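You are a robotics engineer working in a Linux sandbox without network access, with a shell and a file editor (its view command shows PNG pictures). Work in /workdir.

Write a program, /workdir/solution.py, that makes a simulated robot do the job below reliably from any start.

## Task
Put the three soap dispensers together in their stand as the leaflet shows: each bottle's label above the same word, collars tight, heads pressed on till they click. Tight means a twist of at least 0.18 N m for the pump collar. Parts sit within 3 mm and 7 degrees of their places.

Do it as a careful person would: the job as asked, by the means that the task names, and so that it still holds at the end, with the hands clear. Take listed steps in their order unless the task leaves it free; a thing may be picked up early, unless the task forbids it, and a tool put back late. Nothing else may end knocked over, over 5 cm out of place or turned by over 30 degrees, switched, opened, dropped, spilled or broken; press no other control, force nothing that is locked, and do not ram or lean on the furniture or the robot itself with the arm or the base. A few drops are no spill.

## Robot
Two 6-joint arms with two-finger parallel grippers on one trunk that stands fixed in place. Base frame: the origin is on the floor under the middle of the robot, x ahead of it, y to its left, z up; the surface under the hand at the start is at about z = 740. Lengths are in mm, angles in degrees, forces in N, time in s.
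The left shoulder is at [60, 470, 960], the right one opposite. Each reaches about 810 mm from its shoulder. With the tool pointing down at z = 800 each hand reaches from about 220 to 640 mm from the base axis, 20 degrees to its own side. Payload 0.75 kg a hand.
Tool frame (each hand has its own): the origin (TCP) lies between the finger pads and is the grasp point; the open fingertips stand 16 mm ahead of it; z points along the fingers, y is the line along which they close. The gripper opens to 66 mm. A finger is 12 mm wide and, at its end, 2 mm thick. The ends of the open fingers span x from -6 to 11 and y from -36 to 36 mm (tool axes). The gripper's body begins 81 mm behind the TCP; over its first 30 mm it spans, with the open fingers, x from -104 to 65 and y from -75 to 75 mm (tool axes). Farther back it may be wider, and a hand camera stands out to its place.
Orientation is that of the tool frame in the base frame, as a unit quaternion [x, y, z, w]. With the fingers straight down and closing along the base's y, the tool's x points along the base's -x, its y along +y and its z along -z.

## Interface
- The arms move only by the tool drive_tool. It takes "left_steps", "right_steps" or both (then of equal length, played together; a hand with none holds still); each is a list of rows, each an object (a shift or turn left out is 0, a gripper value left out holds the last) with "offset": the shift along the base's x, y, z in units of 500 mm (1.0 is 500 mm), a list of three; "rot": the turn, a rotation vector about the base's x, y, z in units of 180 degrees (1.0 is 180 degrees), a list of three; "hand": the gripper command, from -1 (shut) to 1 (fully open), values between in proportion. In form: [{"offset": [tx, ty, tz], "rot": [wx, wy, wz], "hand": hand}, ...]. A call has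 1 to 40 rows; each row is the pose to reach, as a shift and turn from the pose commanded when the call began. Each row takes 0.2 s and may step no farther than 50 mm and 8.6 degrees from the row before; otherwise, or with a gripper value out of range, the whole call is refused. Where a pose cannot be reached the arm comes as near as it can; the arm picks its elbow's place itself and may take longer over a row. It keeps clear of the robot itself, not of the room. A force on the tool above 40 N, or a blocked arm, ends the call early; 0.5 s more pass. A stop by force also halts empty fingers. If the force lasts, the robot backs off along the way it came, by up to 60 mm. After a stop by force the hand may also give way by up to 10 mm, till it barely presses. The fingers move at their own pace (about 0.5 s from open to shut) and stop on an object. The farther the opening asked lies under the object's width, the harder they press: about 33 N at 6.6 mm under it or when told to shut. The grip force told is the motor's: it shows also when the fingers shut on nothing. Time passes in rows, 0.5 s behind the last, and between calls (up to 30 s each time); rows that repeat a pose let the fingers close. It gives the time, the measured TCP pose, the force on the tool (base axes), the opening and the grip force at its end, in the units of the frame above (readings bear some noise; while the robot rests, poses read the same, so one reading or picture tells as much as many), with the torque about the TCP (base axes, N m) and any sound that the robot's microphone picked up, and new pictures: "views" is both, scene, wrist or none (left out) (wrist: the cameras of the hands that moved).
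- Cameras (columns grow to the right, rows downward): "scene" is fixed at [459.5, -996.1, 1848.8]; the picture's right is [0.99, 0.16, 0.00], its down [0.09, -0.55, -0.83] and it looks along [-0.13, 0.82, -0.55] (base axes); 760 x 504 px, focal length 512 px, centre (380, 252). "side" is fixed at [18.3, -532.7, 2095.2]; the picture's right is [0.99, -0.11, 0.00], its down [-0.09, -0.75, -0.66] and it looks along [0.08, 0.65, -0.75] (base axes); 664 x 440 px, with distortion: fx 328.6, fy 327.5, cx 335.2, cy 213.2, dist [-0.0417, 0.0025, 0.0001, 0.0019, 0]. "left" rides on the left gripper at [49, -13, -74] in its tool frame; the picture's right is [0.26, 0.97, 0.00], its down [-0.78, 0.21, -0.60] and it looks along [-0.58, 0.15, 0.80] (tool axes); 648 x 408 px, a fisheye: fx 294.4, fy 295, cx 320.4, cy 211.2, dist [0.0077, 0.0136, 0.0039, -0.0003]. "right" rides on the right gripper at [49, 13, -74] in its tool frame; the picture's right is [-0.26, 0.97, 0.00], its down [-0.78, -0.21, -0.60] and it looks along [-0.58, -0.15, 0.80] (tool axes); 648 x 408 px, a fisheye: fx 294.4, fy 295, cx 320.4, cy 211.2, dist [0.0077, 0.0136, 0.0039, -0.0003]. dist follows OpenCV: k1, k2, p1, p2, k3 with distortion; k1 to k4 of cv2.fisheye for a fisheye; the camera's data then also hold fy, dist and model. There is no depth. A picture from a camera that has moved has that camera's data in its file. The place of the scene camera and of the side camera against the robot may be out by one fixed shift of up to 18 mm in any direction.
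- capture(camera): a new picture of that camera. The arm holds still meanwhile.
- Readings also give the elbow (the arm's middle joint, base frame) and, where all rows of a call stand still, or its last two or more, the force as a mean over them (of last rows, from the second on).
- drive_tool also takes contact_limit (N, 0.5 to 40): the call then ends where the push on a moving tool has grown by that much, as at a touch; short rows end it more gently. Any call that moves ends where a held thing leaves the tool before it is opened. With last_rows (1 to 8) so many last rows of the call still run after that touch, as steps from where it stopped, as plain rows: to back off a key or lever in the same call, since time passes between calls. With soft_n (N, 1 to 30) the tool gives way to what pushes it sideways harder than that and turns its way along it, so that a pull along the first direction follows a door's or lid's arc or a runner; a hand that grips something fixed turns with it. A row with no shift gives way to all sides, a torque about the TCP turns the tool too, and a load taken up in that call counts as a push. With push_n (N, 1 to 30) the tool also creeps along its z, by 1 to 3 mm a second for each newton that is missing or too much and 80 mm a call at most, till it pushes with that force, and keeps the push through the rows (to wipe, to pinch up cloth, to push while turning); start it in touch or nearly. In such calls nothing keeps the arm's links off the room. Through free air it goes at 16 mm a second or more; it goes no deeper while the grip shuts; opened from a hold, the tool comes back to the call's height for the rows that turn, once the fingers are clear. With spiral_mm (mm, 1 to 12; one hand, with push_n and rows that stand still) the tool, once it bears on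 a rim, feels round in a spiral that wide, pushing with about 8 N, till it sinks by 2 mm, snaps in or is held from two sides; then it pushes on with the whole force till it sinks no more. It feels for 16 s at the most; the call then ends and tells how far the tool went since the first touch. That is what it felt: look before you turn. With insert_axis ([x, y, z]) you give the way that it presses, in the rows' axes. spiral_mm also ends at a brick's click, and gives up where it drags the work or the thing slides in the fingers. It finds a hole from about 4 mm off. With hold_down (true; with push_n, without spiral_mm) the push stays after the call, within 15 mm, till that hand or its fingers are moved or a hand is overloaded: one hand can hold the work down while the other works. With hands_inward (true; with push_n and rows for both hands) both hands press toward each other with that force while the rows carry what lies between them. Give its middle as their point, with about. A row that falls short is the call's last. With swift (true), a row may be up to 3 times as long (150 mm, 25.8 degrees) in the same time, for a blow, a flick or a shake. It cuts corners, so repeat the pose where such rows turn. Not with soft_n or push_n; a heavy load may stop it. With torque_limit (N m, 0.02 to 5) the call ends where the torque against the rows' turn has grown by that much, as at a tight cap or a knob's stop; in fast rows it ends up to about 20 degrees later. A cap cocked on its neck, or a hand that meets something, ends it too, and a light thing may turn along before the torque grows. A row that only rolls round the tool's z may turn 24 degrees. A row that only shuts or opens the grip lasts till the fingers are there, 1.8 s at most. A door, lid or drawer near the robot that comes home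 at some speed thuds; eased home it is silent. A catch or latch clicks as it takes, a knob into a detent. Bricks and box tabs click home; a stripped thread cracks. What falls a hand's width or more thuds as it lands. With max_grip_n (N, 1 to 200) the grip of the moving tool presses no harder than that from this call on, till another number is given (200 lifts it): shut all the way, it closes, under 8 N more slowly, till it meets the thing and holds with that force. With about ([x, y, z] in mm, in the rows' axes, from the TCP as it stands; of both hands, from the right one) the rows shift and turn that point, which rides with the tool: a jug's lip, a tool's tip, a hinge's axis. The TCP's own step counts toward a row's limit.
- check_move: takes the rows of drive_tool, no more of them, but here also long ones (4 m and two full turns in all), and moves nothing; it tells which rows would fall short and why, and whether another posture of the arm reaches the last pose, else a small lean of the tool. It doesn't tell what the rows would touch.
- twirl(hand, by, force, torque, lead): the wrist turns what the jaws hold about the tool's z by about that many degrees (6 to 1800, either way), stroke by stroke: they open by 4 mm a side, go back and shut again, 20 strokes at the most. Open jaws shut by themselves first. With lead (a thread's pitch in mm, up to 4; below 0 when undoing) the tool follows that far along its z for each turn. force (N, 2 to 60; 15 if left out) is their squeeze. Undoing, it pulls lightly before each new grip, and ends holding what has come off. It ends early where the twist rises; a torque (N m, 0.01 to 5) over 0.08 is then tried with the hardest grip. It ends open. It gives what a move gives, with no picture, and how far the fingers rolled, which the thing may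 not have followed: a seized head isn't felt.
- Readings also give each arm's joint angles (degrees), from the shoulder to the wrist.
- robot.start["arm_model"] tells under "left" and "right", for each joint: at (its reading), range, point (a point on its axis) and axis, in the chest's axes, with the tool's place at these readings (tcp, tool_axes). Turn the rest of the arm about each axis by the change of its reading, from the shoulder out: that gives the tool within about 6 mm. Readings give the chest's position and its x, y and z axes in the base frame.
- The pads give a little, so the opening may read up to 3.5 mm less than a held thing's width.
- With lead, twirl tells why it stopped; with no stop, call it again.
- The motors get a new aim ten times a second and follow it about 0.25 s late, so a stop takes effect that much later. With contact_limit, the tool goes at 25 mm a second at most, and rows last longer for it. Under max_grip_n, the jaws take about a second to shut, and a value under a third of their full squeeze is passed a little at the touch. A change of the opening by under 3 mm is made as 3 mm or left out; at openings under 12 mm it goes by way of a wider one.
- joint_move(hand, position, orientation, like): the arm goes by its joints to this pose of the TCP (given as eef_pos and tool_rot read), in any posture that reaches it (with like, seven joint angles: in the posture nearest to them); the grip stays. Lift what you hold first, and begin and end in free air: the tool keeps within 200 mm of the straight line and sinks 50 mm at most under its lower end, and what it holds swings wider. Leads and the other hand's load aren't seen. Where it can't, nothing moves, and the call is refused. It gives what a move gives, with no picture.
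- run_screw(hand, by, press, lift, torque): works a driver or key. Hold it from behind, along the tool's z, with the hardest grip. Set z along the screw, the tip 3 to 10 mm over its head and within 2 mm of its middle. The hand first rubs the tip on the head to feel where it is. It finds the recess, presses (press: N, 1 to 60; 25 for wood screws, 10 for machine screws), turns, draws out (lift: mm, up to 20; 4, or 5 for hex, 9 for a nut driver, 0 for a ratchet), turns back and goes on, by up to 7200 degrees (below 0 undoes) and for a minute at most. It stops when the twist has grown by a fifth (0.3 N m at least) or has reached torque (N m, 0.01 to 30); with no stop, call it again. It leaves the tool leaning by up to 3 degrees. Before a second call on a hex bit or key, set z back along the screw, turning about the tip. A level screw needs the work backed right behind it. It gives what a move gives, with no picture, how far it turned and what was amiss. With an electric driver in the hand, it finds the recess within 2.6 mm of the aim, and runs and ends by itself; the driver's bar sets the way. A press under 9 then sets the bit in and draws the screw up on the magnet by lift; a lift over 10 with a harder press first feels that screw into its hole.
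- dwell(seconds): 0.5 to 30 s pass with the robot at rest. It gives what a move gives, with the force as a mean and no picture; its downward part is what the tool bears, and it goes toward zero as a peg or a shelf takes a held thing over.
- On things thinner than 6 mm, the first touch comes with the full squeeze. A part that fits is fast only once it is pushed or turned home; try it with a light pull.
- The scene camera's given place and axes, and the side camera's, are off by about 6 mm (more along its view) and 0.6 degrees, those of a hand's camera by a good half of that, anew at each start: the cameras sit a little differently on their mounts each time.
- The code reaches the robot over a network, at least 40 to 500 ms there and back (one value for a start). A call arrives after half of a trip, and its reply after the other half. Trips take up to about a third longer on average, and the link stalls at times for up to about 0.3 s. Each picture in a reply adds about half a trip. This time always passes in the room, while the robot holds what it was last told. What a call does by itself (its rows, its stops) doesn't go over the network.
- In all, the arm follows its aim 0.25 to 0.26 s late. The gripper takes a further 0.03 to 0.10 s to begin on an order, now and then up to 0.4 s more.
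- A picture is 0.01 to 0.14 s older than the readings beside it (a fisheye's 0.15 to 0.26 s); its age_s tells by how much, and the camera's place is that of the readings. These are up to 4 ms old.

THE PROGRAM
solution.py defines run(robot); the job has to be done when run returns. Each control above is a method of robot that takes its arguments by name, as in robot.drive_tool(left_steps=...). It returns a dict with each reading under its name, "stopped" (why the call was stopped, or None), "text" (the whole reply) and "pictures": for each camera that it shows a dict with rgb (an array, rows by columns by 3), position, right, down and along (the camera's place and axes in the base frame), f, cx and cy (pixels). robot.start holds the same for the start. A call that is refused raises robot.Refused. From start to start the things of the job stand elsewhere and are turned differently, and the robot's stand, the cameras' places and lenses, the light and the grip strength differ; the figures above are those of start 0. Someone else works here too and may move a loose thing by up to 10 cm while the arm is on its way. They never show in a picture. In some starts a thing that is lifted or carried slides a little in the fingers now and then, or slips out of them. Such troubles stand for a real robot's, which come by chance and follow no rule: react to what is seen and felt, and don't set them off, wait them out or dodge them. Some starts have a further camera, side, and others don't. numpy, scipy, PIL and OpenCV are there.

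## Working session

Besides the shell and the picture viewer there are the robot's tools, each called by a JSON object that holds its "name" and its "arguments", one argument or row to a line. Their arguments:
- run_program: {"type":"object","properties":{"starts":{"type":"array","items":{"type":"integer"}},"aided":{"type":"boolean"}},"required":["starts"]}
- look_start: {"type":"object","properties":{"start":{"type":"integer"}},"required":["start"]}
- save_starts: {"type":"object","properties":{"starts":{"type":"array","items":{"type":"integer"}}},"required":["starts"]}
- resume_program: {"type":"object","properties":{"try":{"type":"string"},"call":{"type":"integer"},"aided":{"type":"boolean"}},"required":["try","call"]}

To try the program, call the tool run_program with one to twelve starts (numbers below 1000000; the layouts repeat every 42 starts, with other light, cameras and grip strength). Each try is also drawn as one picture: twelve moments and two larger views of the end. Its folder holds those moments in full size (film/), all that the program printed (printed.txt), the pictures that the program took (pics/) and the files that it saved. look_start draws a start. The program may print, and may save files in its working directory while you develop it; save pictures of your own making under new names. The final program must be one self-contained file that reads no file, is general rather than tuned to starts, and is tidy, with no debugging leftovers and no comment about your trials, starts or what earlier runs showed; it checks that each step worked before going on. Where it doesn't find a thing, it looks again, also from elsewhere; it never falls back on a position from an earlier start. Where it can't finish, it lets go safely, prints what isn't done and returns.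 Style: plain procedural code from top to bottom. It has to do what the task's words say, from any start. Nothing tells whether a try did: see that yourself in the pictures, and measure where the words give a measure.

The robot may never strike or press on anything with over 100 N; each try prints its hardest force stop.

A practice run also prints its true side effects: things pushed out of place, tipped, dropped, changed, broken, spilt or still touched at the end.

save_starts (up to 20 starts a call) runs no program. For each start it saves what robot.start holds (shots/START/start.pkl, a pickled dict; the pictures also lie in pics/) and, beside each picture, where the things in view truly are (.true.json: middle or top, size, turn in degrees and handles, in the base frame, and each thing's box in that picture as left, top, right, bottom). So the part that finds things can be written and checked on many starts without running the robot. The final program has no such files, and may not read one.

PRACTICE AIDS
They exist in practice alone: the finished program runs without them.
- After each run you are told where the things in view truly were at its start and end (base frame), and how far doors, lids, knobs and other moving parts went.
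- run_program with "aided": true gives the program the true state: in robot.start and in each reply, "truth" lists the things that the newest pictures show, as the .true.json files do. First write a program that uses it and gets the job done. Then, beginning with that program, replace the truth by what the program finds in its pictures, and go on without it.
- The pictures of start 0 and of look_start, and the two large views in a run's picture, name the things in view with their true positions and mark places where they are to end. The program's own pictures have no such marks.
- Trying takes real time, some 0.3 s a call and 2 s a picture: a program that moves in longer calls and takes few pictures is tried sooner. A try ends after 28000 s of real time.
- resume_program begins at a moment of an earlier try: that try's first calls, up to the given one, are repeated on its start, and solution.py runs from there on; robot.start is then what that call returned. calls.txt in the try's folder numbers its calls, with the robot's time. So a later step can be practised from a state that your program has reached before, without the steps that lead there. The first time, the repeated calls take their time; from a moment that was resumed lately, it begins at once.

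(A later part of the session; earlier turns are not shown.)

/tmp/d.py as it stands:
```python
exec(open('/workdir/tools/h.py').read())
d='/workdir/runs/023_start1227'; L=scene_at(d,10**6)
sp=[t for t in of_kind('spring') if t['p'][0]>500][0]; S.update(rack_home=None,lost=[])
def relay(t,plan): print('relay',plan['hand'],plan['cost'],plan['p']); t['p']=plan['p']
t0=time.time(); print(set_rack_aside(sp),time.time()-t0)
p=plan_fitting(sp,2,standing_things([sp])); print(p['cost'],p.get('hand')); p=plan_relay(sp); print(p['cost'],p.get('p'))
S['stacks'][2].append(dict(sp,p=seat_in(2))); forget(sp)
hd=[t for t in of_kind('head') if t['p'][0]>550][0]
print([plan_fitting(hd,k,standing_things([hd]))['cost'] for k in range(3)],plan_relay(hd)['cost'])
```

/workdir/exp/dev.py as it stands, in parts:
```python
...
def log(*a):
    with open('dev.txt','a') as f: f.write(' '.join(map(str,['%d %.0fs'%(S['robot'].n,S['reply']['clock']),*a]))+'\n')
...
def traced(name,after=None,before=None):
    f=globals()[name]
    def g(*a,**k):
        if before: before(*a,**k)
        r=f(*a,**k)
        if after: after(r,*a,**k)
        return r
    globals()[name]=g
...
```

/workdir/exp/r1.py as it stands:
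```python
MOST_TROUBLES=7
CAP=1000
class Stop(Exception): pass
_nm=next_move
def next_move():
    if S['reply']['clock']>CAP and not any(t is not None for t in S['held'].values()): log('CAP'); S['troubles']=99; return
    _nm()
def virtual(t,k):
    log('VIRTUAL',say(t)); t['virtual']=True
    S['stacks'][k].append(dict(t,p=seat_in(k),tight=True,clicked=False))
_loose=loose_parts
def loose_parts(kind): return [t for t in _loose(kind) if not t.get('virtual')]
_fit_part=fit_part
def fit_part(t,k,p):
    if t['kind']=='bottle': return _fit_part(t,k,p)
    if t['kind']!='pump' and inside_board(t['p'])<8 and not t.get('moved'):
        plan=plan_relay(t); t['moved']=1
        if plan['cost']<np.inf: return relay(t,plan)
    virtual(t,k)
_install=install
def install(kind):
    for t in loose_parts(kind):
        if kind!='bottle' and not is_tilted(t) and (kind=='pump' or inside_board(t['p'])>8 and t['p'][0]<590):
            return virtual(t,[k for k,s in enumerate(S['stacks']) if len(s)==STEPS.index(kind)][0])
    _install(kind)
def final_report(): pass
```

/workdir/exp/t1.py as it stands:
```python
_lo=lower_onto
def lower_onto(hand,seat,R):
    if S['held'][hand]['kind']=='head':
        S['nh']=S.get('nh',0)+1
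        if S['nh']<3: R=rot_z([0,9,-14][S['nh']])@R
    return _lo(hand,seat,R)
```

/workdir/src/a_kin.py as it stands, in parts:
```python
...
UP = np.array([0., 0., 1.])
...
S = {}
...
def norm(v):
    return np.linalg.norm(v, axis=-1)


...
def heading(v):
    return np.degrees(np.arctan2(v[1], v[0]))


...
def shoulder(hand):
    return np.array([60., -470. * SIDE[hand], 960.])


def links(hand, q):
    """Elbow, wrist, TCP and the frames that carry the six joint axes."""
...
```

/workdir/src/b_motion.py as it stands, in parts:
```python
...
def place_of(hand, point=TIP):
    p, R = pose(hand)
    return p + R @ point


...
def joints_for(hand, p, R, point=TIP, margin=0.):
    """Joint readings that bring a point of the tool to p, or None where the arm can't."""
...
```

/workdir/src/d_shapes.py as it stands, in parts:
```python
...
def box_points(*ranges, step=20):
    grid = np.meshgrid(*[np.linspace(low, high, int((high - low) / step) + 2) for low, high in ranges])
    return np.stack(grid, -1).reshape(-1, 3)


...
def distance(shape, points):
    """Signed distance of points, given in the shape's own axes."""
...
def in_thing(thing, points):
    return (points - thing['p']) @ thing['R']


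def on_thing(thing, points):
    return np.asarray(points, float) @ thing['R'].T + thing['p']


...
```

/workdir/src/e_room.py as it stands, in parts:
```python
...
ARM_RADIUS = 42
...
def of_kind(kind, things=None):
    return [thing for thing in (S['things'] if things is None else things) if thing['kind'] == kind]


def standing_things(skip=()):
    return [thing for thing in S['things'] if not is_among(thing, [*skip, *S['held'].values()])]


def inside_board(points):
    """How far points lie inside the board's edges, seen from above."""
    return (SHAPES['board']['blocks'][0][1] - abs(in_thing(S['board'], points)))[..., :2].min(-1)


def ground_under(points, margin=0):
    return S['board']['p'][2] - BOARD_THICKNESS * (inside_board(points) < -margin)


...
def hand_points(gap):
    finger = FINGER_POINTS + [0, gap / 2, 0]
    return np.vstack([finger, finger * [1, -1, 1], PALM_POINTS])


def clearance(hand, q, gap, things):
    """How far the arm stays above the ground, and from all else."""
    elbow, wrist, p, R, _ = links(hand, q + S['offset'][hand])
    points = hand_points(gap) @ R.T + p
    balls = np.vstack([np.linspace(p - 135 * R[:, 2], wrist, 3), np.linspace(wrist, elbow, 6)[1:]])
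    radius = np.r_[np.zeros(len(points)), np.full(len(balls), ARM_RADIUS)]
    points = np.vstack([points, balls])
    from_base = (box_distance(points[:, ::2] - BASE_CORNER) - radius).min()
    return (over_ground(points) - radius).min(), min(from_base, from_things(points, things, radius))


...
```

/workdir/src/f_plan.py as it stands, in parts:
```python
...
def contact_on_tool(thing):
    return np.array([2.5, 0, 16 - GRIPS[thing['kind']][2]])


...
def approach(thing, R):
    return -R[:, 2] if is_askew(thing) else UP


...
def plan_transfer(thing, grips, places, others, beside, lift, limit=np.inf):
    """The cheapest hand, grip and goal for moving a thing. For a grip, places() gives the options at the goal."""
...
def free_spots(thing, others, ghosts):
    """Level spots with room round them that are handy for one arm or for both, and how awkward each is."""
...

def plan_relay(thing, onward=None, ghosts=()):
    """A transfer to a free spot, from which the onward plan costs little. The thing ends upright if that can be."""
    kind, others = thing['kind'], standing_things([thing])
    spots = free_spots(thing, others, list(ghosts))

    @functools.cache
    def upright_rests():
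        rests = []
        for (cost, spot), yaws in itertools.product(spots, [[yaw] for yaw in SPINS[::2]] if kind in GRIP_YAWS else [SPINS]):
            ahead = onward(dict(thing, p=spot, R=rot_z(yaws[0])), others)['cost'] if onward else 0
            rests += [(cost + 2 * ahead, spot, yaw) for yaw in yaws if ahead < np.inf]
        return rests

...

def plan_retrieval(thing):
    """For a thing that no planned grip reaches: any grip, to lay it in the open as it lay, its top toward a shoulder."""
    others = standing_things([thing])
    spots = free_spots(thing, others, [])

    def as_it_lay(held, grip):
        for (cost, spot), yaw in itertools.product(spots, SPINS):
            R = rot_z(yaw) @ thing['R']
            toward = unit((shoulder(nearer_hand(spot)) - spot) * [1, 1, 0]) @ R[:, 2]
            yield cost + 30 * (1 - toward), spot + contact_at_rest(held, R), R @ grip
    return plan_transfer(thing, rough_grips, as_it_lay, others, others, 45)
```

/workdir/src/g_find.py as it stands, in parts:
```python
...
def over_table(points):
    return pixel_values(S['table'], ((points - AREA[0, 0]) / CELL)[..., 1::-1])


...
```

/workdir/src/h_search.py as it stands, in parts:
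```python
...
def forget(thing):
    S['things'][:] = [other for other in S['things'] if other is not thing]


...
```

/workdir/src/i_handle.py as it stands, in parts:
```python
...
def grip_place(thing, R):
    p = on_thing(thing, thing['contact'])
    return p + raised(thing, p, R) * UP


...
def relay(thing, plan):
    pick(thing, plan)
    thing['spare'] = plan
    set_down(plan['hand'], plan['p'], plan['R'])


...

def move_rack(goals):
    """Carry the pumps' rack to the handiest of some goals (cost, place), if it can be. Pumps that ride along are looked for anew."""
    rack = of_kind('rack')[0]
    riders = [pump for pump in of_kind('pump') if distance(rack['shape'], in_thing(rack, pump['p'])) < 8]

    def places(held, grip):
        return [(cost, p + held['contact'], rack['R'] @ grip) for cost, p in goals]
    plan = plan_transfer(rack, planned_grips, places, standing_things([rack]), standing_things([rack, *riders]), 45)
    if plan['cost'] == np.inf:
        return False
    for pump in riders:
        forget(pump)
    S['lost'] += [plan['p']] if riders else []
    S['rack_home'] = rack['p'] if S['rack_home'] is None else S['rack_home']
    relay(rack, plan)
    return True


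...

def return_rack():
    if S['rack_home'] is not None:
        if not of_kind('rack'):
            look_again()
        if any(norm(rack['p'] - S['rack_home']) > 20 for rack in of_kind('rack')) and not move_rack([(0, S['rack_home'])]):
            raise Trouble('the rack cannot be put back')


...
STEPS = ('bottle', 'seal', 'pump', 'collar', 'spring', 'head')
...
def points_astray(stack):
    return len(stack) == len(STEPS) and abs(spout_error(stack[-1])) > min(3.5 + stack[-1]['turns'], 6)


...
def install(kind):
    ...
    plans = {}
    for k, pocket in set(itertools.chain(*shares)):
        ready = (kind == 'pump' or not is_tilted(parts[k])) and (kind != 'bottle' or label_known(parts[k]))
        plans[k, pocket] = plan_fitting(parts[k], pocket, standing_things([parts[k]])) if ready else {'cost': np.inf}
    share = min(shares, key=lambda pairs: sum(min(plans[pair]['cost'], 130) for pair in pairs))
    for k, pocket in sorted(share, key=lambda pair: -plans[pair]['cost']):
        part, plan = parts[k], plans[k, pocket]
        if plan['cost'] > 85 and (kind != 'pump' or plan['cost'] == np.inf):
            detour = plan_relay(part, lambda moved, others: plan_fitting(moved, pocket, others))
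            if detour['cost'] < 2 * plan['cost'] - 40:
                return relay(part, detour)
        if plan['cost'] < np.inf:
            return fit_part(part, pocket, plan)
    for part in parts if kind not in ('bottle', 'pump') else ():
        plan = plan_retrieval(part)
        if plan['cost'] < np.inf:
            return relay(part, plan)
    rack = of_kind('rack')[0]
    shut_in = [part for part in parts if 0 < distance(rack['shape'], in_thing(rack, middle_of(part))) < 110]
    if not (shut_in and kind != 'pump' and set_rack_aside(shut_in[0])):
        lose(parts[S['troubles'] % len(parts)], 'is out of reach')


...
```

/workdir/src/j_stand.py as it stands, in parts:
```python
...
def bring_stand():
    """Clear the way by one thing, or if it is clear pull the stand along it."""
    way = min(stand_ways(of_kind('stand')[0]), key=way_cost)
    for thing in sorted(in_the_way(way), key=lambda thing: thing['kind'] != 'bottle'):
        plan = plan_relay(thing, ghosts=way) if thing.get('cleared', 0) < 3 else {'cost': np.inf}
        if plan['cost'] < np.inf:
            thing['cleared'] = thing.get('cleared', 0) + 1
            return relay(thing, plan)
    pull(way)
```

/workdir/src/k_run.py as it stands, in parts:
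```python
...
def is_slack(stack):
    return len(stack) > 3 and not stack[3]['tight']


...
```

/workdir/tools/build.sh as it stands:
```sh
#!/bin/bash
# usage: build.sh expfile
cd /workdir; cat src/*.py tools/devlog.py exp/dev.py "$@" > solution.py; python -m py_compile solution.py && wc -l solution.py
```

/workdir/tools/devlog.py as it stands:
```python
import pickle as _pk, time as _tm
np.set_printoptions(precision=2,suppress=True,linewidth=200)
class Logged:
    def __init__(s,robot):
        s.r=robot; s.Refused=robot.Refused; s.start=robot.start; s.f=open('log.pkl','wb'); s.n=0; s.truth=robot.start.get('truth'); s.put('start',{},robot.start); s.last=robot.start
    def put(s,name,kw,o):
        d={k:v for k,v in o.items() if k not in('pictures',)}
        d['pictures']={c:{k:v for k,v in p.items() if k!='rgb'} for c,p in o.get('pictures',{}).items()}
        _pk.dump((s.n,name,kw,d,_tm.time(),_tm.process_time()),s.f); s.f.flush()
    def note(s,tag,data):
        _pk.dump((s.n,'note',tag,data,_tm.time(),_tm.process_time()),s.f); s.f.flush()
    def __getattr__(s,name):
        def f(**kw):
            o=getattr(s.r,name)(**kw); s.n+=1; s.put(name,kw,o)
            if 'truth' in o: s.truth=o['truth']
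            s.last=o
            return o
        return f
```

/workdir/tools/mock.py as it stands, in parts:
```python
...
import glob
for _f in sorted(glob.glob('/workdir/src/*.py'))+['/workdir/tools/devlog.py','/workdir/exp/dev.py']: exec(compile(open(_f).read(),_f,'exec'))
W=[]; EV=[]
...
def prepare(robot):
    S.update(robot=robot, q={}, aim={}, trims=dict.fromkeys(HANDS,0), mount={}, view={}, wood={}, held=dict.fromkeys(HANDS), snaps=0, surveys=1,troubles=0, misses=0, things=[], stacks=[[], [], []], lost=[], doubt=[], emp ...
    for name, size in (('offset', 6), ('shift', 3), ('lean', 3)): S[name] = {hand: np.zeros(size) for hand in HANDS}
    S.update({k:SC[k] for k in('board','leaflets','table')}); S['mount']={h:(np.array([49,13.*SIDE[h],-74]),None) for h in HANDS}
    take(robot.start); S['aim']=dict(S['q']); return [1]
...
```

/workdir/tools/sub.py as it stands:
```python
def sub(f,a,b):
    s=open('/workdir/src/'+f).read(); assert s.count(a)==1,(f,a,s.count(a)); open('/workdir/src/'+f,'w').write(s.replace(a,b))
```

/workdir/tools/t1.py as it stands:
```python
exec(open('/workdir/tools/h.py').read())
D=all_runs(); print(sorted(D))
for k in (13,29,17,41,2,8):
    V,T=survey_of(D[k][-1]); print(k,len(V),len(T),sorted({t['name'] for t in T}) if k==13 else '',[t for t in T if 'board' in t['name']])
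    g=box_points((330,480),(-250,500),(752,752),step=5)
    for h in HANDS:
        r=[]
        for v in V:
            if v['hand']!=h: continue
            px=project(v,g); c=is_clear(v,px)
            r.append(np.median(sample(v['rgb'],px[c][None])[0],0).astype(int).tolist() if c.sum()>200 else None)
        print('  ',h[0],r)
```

```bash
cd /workdir; sed -i 's/failed=\[\], rack_home=None)/failed=[], unseated=[], rack_home=None)/' tools/mock.py; sed -n 70,100p tools/mock.py; (for k in 31 8 17 1; do timeout 250 python tools/mock.py $k 2>&1 | tail -3 | cut -c1-250; done > /tmp/o1.txt & for k in 21 29 28 36; do timeout 250 python tools/mock.py $k 2>&1 | tail -3 | cut -c1-250; done > /tmp/o2.txt; wait); cat /tmp/o1.txt /tmp/o2.txt
```

```text
                        if w['kind']=='stand': pass
                        elif w['p'][2]>S['board']['p'][2]+10 and tilt_of(w['R'])<5:
                            if not w.get('on',np.zeros(1)).any() if 0 else 'on' not in w:
                                w['p']=w['p']-UP*{'bottle':2,'seal':3.2,'pump':2,'collar':1,'spring':3,'head':4.5}[w['kind']]; w['on']=w['p'].copy().view(np.ndarray).tolist()
                        elif tilt_of(w['R'])<45: w.update(at_rest(w,middle_of(w),rot(unit(np.cross(w['R'][:,2],UP))*tilt_of(w['R']))@w['R']))
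                        elif tilt_of(w['R'])>165: w.update(at_rest(w,middle_of(w),w['R']))
                        elif w['kind']=='head': w.update(at_rest(w,middle_of(w),rot_z(heading(w['R'][:,2]))@rot_y(81)@rot_z(-76*np.sign(w['R'][2,1])*-1)))
                        else: w.update(at_rest(w,middle_of(w),rot_z(heading(w['R'][:,2]))@rot_y(90)))
                    o[h+'_opening']=gap
                ab,be=clearance(h,q,o[h+'_opening'],[u for u in W if u is not s.held.get(h)]); s.hit('ground',ab); s.hit('hand',be+1)
            o[h+'_eef_pos']=list(p); o[h+'_tool_rot']=list(Rotation.from_matrix(R).as_quat())
            if views: o['pictures'][h]={}
        o['clock']=s.o['clock']+.2*n+.8; s.o=o; return o
for _e in os.environ.get('EXP','p1').split(): exec(compile(open('/workdir/exp/%s.py'%_e).read(),_e,'exec'))
_print=lambda *a:None
import builtins
for k in sys.argv[1:]:
    SC=pickle.load(open('/tmp/scene%s.pkl'%k,'rb')); W[:]=[dict(new_thing(t['kind'],t['p'],t['R']),**{n:t[n] for n in('colour','colours') if n in t}) for t in SC['things']]; EV.clear()
    os.makedirs('/tmp/mock/%s'%k,exist_ok=True); os.chdir('/tmp/mock/%s'%k); open('dev.txt','w'); t0=time.process_time()
    run(M()); D=open('dev.txt').read()
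    builtins.print(k,len(W),[len(s) for s in S['stacks']],'relays',D.count('RELAY'),'pulls',D.count('PULL'),'troubles',S['troubles'],'calls',S['robot'].n,'t %.0f cpu %.0f'%(S['reply']['clock'],time.process_time()-t0),EV,flush=True)
    return list(STEPS[len(stack):]) + ['tightening'] * is_slack(stack) + ['turning the spout'] * points_astray(stack)
                                                                         ~~~~~~~~~~~~~~~~~~~~~~^~~~~~~~~~~~~~~~~~~~~~
TypeError: can't multiply sequence by non-int of type 'numpy.bool'
    return list(STEPS[len(stack):]) + ['tightening'] * is_slack(stack) + ['turning the spout'] * points_astray(stack)
                                                                         ~~~~~~~~~~~~~~~~~~~~~~^~~~~~~~~~~~~~~~~~~~~~
TypeError: can't multiply sequence by non-int of type 'numpy.bool'
    return list(STEPS[len(stack):]) + ['tightening'] * is_slack(stack) + ['turning the spout'] * points_astray(stack)
                                                                         ~~~~~~~~~~~~~~~~~~~~~~^~~~~~~~~~~~~~~~~~~~~~
TypeError: can't multiply sequence by non-int of type 'numpy.bool'
    return list(STEPS[len(stack):]) + ['tightening'] * is_slack(stack) + ['turning the spout'] * points_astray(stack)
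                                                                         ~~~~~~~~~~~~~~~~~~~~~~^~~~~~~~~~~~~~~~~~~~~~
TypeError: can't multiply sequence by non-int of type 'numpy.bool'
    return list(STEPS[len(stack):]) + ['tightening'] * is_slack(stack) + ['turning the spout'] * points_astray(stack)
                                                                         ~~~~~~~~~~~~~~~~~~~~~~^~~~~~~~~~~~~~~~~~~~~~
TypeError: can't multiply sequence by non-int of type 'numpy.bool'
    return list(STEPS[len(stack):]) + ['tightening'] * is_slack(stack) + ['turning the spout'] * points_astray(stack)
                                                                         ~~~~~~~~~~~~~~~~~~~~~~^~~~~~~~~~~~~~~~~~~~~~
TypeError: can't multiply sequence by non-int of type 'numpy.bool'
    return list(STEPS[len(stack):]) + ['tightening'] * is_slack(stack) + ['turning the spout'] * points_astray(stack)
                                                                         ~~~~~~~~~~~~~~~~~~~~~~^~~~~~~~~~~~~~~~~~~~~~
TypeError: can't multiply sequence by non-int of type 'numpy.bool'
    return list(STEPS[len(stack):]) + ['tightening'] * is_slack(stack) + ['turning the spout'] * points_astray(stack)
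                                                                         ~~~~~~~~~~~~~~~~~~~~~~^~~~~~~~~~~~~~~~~~~~~~
TypeError: can't multiply sequence by non-int of type 'numpy.bool'
```

```bash
cd /workdir; python - <<'EOF'
exec(open('/workdir/tools/sub.py').read())
sub('k_run.py',"""    return list(STEPS[len(stack):]) + ['tightening'] * is_slack(stack) + ['turning the spout'] * points_astray(stack)
""","""    extras = (('tightening', is_slack), ('turning the spout', points_astray))
    return [*STEPS[len(stack):], *(name for name, lacks in extras if lacks(stack))]
""")
EOF
(for k in 31 8 17 1; do EXP="p1 t1" timeout 250 python tools/mock.py $k 2>&1 | tail -3 | cut -c1-250; done > /tmp/o1.txt & for k in 21 29 28 36; do timeout 250 python tools/mock.py $k 2>&1 | tail -3 | cut -c1-250; done > /tmp/o2.txt; wait); cat /tmp/o1.txt /tmp/o2.txt; grep -E "PULL|AIM|##" /tmp/mock/31/dev.txt /tmp/mock/8/dev.txt | cut -c1-200; grep -h "rack" /tmp/mock/{17,1,28,36}/dev.txt | grep RELAY | cut -c1-200
```

```text
31 20 [6, 6, 6] relays 8 pulls 3 troubles 0 calls 379 t 898 cpu 33 []
8 20 [6, 6, 6] relays 7 pulls 1 troubles 0 calls 344 t 844 cpu 41 ['ground -1@93']
17 20 [6, 6, 6] relays 10 pulls 1 troubles 0 calls 367 t 906 cpu 59 []
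1 20 [6, 6, 6] relays 9 pulls 1 troubles 0 calls 360 t 909 cpu 48 []
21 20 [6, 6, 6] relays 7 pulls 1 troubles 0 calls 326 t 790 cpu 32 []
29 20 [6, 6, 6] relays 11 pulls 1 troubles 0 calls 367 t 938 cpu 65 []
28 20 [6, 6, 6] relays 9 pulls 1 troubles 0 calls 342 t 840 cpu 46 []
36 20 [6, 6, 6] relays 6 pulls 1 troubles 0 calls 316 t 749 cpu 31 []
/tmp/mock/31/dev.txt:8 23s PULL stand [513.9 -70.7 752. ] yaw 92 tilt 0 None s0.60 to stand [474.4 -29.9 752. ] yaw 97 tilt 0
/tmp/mock/31/dev.txt:64 157s PULL stand [474.4 -29.9 752. ] yaw 97 tilt 0 None s0.65 to stand [455.7  98.1 752. ] yaw 0 tilt 0
/tmp/mock/31/dev.txt:86 211s PULL stand [455.7  98.1 752. ] yaw 0 tilt 0 None s0.65 to stand [318.3 -48.  752. ] yaw 0 tilt 0
/tmp/mock/31/dev.txt:346 807s AIM 9.0
/tmp/mock/31/dev.txt:363 856s AIM -14.0
/tmp/mock/31/dev.txt:379 898s ## Dispenser 1: done
/tmp/mock/31/dev.txt:379 898s ## Dispenser 2: done
/tmp/mock/31/dev.txt:379 898s ## Dispenser 3: done
/tmp/mock/8/dev.txt:39 108s PULL stand [586.7 263.9 754.6] yaw 7 tilt 0 None s0.60 to stand [313.9 -48.  754.6] yaw 0 tilt 0
/tmp/mock/8/dev.txt:310 762s AIM 9.0
/tmp/mock/8/dev.txt:327 806s AIM -14.0
/tmp/mock/8/dev.txt:344 844s ## Dispenser 1: done
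/tmp/mock/8/dev.txt:344 844s ## Dispenser 2: done
/tmp/mock/8/dev.txt:344 844s ## Dispenser 3: done
322 755s RELAY rack [ 512.  -329.4  751.2] yaw 2 tilt 0 None s0.60 right cost 22 grip 90/0 to [ 325. -329.  751.] lean 0 cpu 40
357 870s RELAY rack [ 325.3 -329.4  750.6] yaw 2 tilt 0 None s0.65 right cost 3 grip 90/0 to [ 512. -329.  751.] lean 0 cpu 58
276 676s RELAY rack [ 550.1 -108.2  752.4] yaw -0 tilt 0 None s0.60 right cost 117 grip 90/24 to [ 550. -167.  753.] lean 0 cpu 40
283 696s RELAY rack [ 550.1 -166.9  752.8] yaw -0 tilt 0 None s0.65 right cost 146 grip -90/-45 to [438. 127. 753.] lean 0 cpu 42
351 877s RELAY rack [438.1 126.6 752.8] yaw -0 tilt 0 None s0.65 right cost 101 grip -90/-45 to [ 550. -108.  752.] lean 0 cpu 48
311 750s RELAY rack [ 556.5 -204.9  751.1] yaw 1 tilt 0 None s0.60 right cost 35 grip 90/0 to [ 557. -264.  751.] lean 0 cpu 43
334 814s RELAY rack [ 556.5 -263.6  751.1] yaw 1 tilt 0 None s0.65 right cost 11 grip 90/0 to [ 557. -205.  751.] lean 0 cpu 46
```

```bash
cd /workdir; cat > /tmp/ed.py <<'EOF'
exec(open('/workdir/tools/sub.py').read())
sub('e_room.py','''def clearance(hand, q, gap, things):
    """How far the arm stays above the ground, and from all else."""
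    elbow, wrist, p, R, _ = links(hand, q + S['offset'][hand])
    points = hand_points(gap) @ R.T + p
    balls = np.vstack([np.linspace(p - 135 * R[:, 2], wrist, 3), np.linspace(wrist, elbow, 6)[1:]])
    radius = np.r_[np.zeros(len(points)), np.full(len(balls), ARM_RADIUS)]
    points = np.vstack([points, balls])
''','''def arm_balls(hand, q, gap):
    """Middles and radii of balls that stand for the hand and the forearm."""
    elbow, wrist, p, R, _ = links(hand, q + S['offset'][hand])
    points = hand_points(gap) @ R.T + p
    balls = np.vstack([np.linspace(p - 135 * R[:, 2], wrist, 3), np.linspace(wrist, elbow, 6)[1:]])
    return np.vstack([points, balls]), np.r_[np.zeros(len(points)), np.full(len(balls), ARM_RADIUS)]


def clearance(hand, q, gap, things):
    """How far the arm stays above the ground, and from all else."""
    points, radius = arm_balls(hand, q, gap)
''')
f='i_handle.py'
s=open('/workdir/src/'+f).read()
a=s.index("def move_rack"); b=s.index("def return_rack")
s=s[:a]+'''def riders_of(rack):
    return [pump for pump in of_kind('pump') if distance(rack['shape'], in_thing(rack, pump['p'])) < 8]


def move_rack(goals):
    """Carry the pumps' rack to the handiest of some goals (cost, place), if that can be done."""
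    rack = of_kind('rack')[0]
    riders = riders_of(rack)

    def places(held, grip):
        return [(cost, p + held['contact'], rack['R'] @ grip) for cost, p in goals]
    plan = plan_transfer(rack, planned_grips, places, standing_things([rack]), standing_things([rack, *riders]), 45)
    if plan['cost'] == np.inf:
        return False
    for pump in riders:
        forget(pump)
    S['lost'] += [plan['p']] if riders else []
    S['rack_home'] = rack['p'] if S['rack_home'] is None else S['rack_home']
    relay(rack, plan)
    return True


def set_rack_aside(part):
    """If a part could be taken but for the rack, move that to a level, free place out of the arm's way."""
    rack, goals = of_kind('rack')[0], []
    others = standing_things([part, rack, *riders_of(rack)])
    plan = plan_relay(part, others)
    plan = plan_retrieval(part, others) if plan['cost'] == np.inf else plan
    if plan['cost'] == np.inf:
        return False
    held, hand, R = dict(part, **plan['pinch']), plan['hand'], part['R'] @ plan['grip']
    arm = [arm_balls(hand, joints_for(hand, grip_place(held, R) + away * approach(held, R), R, contact_on_tool(held), -9), 66)
           for away in (0, 45)]
    taken = np.vstack([on_thing(thing, thing['skin']) for thing in others + [part]])
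    for shift in box_points((-280, 0), (-450, 450), (0, 0), step=20)[::2]:
        ghost = dict(rack, p=(rack['p'] + shift) * [1, 1, 0] + ground_under(rack['p'] + shift) * UP)
        skin = on_thing(ghost, ghost['skin'])
        level = inside_board(skin).min() > -10 or inside_board(skin).max() < -15 and over_table(skin).all()
        room = min((distance(ghost['shape'], in_thing(ghost, points)) - radius).min() for points, radius in arm)
        if level and room > 12 and distance(ghost['shape'], in_thing(ghost, taken) * [1, 1, 0]).min() > 15:
            goals.append((norm(shift) / 10 + max(0, 35 - room), ghost['p']))
    return move_rack(goals)


'''+s[b:]
open('/workdir/src/'+f,'w').write(s)
sub(f,"plan_relay(part, lambda moved","plan_relay(part, standing_things([part]), lambda moved")
sub(f,'''    for part in parts if kind not in ('bottle', 'pump') else ():
        plan = plan_retrieval(part)
''','''    for part in parts:
        plan = plan_retrieval(part, standing_things([part]))
''')
sub('j_stand.py',"plan_relay(thing, ghosts=way)","plan_relay(thing, standing_things([thing]), ghosts=way)")
f='f_plan.py'
sub(f,"def plan_relay(thing, onward=None, ghosts=()):","def plan_relay(thing, others, onward=None, ghosts=()):")
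sub(f,"""    kind, others = thing['kind'], standing_things([thing])
    spots = free_spots(thing, others, list(ghosts))
""","""    kind, spots = thing['kind'], free_spots(thing, others, list(ghosts))
""")
sub(f,'''def plan_retrieval(thing):
    """For a thing that no planned grip reaches: any grip, to lay it in the open as it lay, its top toward a shoulder."""
    others = standing_things([thing])
''','''def plan_retrieval(thing, others):
    """For a small part that no planned grip reaches: any grip, to lay it in the open as it lay, its top toward a shoulder."""
    if thing['kind'] in ('bottle', 'pump'):
        return {'cost': np.inf}
''')
EOF
python /tmp/ed.py; sed -i 's/plan=plan_relay(t);/plan=plan_relay(t,standing_things([t]));/' exp/r1.py; sed -i 's/plan_relay(sp)/plan_relay(sp,standing_things([sp]))/; s/plan_relay(hd)/plan_relay(hd,standing_things([hd]))/' /tmp/d.py; python /tmp/d.py;  (for k in 17 1 35; do timeout 250 python tools/mock.py $k 2>&1 | tail -3 | cut -c1-250; done > /tmp/o1.txt & for k in 24 28 36 ; do timeout 250 python tools/mock.py $k 2>&1 | tail -3 | cut -c1-250; done > /tmp/o2.txt; wait); cat /tmp/o1.txt /tmp/o2.txt; grep  "RELAY rack" /tmp/mock/{17,1,35,24,28,36}/dev.txt | cut -c1-200
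```

```text
relay right 34.19711837477074 [451.9  -99.31 748.69]
True 0.6433494091033936
73.24328543800068 right
73.93791916747867 [ 525.16 -294.88  748.69]
[np.float64(138.0257688455964), inf, inf] 114.93815729232433
17 20 [6, 6, 6] relays 10 pulls 1 troubles 0 calls 354 t 881 cpu 63 []
1 20 [6, 6, 6] relays 8 pulls 1 troubles 0 calls 337 t 840 cpu 40 []
35 20 [6, 6, 6] relays 9 pulls 1 troubles 0 calls 347 t 869 cpu 35 []
24 20 [6, 6, 6] relays 5 pulls 1 troubles 0 calls 313 t 780 cpu 54 []
28 20 [6, 6, 6] relays 9 pulls 1 troubles 0 calls 344 t 854 cpu 50 []
36 20 [6, 6, 6] relays 6 pulls 1 troubles 0 calls 316 t 749 cpu 31 []
/tmp/mock/17/dev.txt:310 732s RELAY rack [ 512.  -329.4  751.2] yaw 2 tilt 0 None s0.60 right cost 9 grip 90/0 to [ 456. -329.  751.] lean 0 cpu 45
/tmp/mock/17/dev.txt:345 847s RELAY rack [ 456.  -329.4  750.6] yaw 2 tilt 0 None s0.65 right cost 4 grip 90/0 to [ 512. -329.  751.] lean 0 cpu 63
/tmp/mock/1/dev.txt:276 676s RELAY rack [ 550.1 -108.2  752.4] yaw -0 tilt 0 None s0.60 right cost 74 grip 90/24 to [ 438. -108.  753.] lean 0 cpu 34
/tmp/mock/1/dev.txt:329 813s RELAY rack [ 438.1 -108.2  752.8] yaw -0 tilt 0 None s0.65 right cost 48 grip 90/24 to [ 550. -108.  752.] lean 0 cpu 40
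/tmp/mock/35/dev.txt:284 696s RELAY rack [ 549.7 -142.1  750.6] yaw -2 tilt 0 None s0.60 right cost 73 grip 90/24 to [438.  34. 751.] lean 0 cpu 31
/tmp/mock/35/dev.txt:338 840s RELAY rack [437.7  34.  750.9] yaw -2 tilt 0 None s0.65 right cost 47 grip 90/24 to [ 550. -142.  751.] lean 0 cpu 35
/tmp/mock/28/dev.txt:311 750s RELAY rack [ 556.5 -204.9  751.1] yaw 1 tilt 0 None s0.60 right cost 22 grip 90/0 to [ 445. -205.  751.] lean 0 cpu 37
/tmp/mock/28/dev.txt:336 828s RELAY rack [ 444.5 -204.9  751.1] yaw 1 tilt 0 None s0.65 right cost 11 grip 90/0 to [ 557. -205.  751.] lean 0 cpu 50
```

```bash
cd /workdir; cat >> exp/p1.py <<'EOF'
traced('fit_anew',lambda r,t,*a:t['kind']=='head' and log('    anew yaw %.0f -> %.0f s%.2f'%(heading(t['R'][:,0]),heading(r['R'][:,0]),r['score'])))
_hoist=hoist
def hoist(h,a):
    global play
    p0=place_of(h); _p=play
    def play(*b,**k):
        r=_p(*b,**k); log('    hoist',(place_of(h)-p0).round(1),(S['aim'][h]-S['q'][h]).round(1),'F',np.round(r.get(h+'_ft_force',0))); return r
    try: _hoist(h,a)
    finally: play=_p
EOF
EXP="p1 t1" python tools/mock.py 31 | tail -2; grep hoist /tmp/mock/31/dev.txt | head -4; tools/build.sh exp/p1.py exp/t1.py
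```

```text
31 20 [6, 6, 6] relays 8 pulls 3 troubles 0 calls 379 t 898 cpu 30 []
12 32s     hoist [-0. -0. -0.] [ 0.  0. -0.  0.  0.  0.] F 0
13 33s     hoist [-0. -0. -0.] [ 0.  0. -0.  0.  0.  0.] F 0
14 35s     hoist [-0. -0. -0.] [ 0.  0. -0.  0.  0.  0.] F 0
15 36s     hoist [-0. -0. -0.] [ 0.  0. -0.  0.  0.  0.] F 0
2434 solution.py
```

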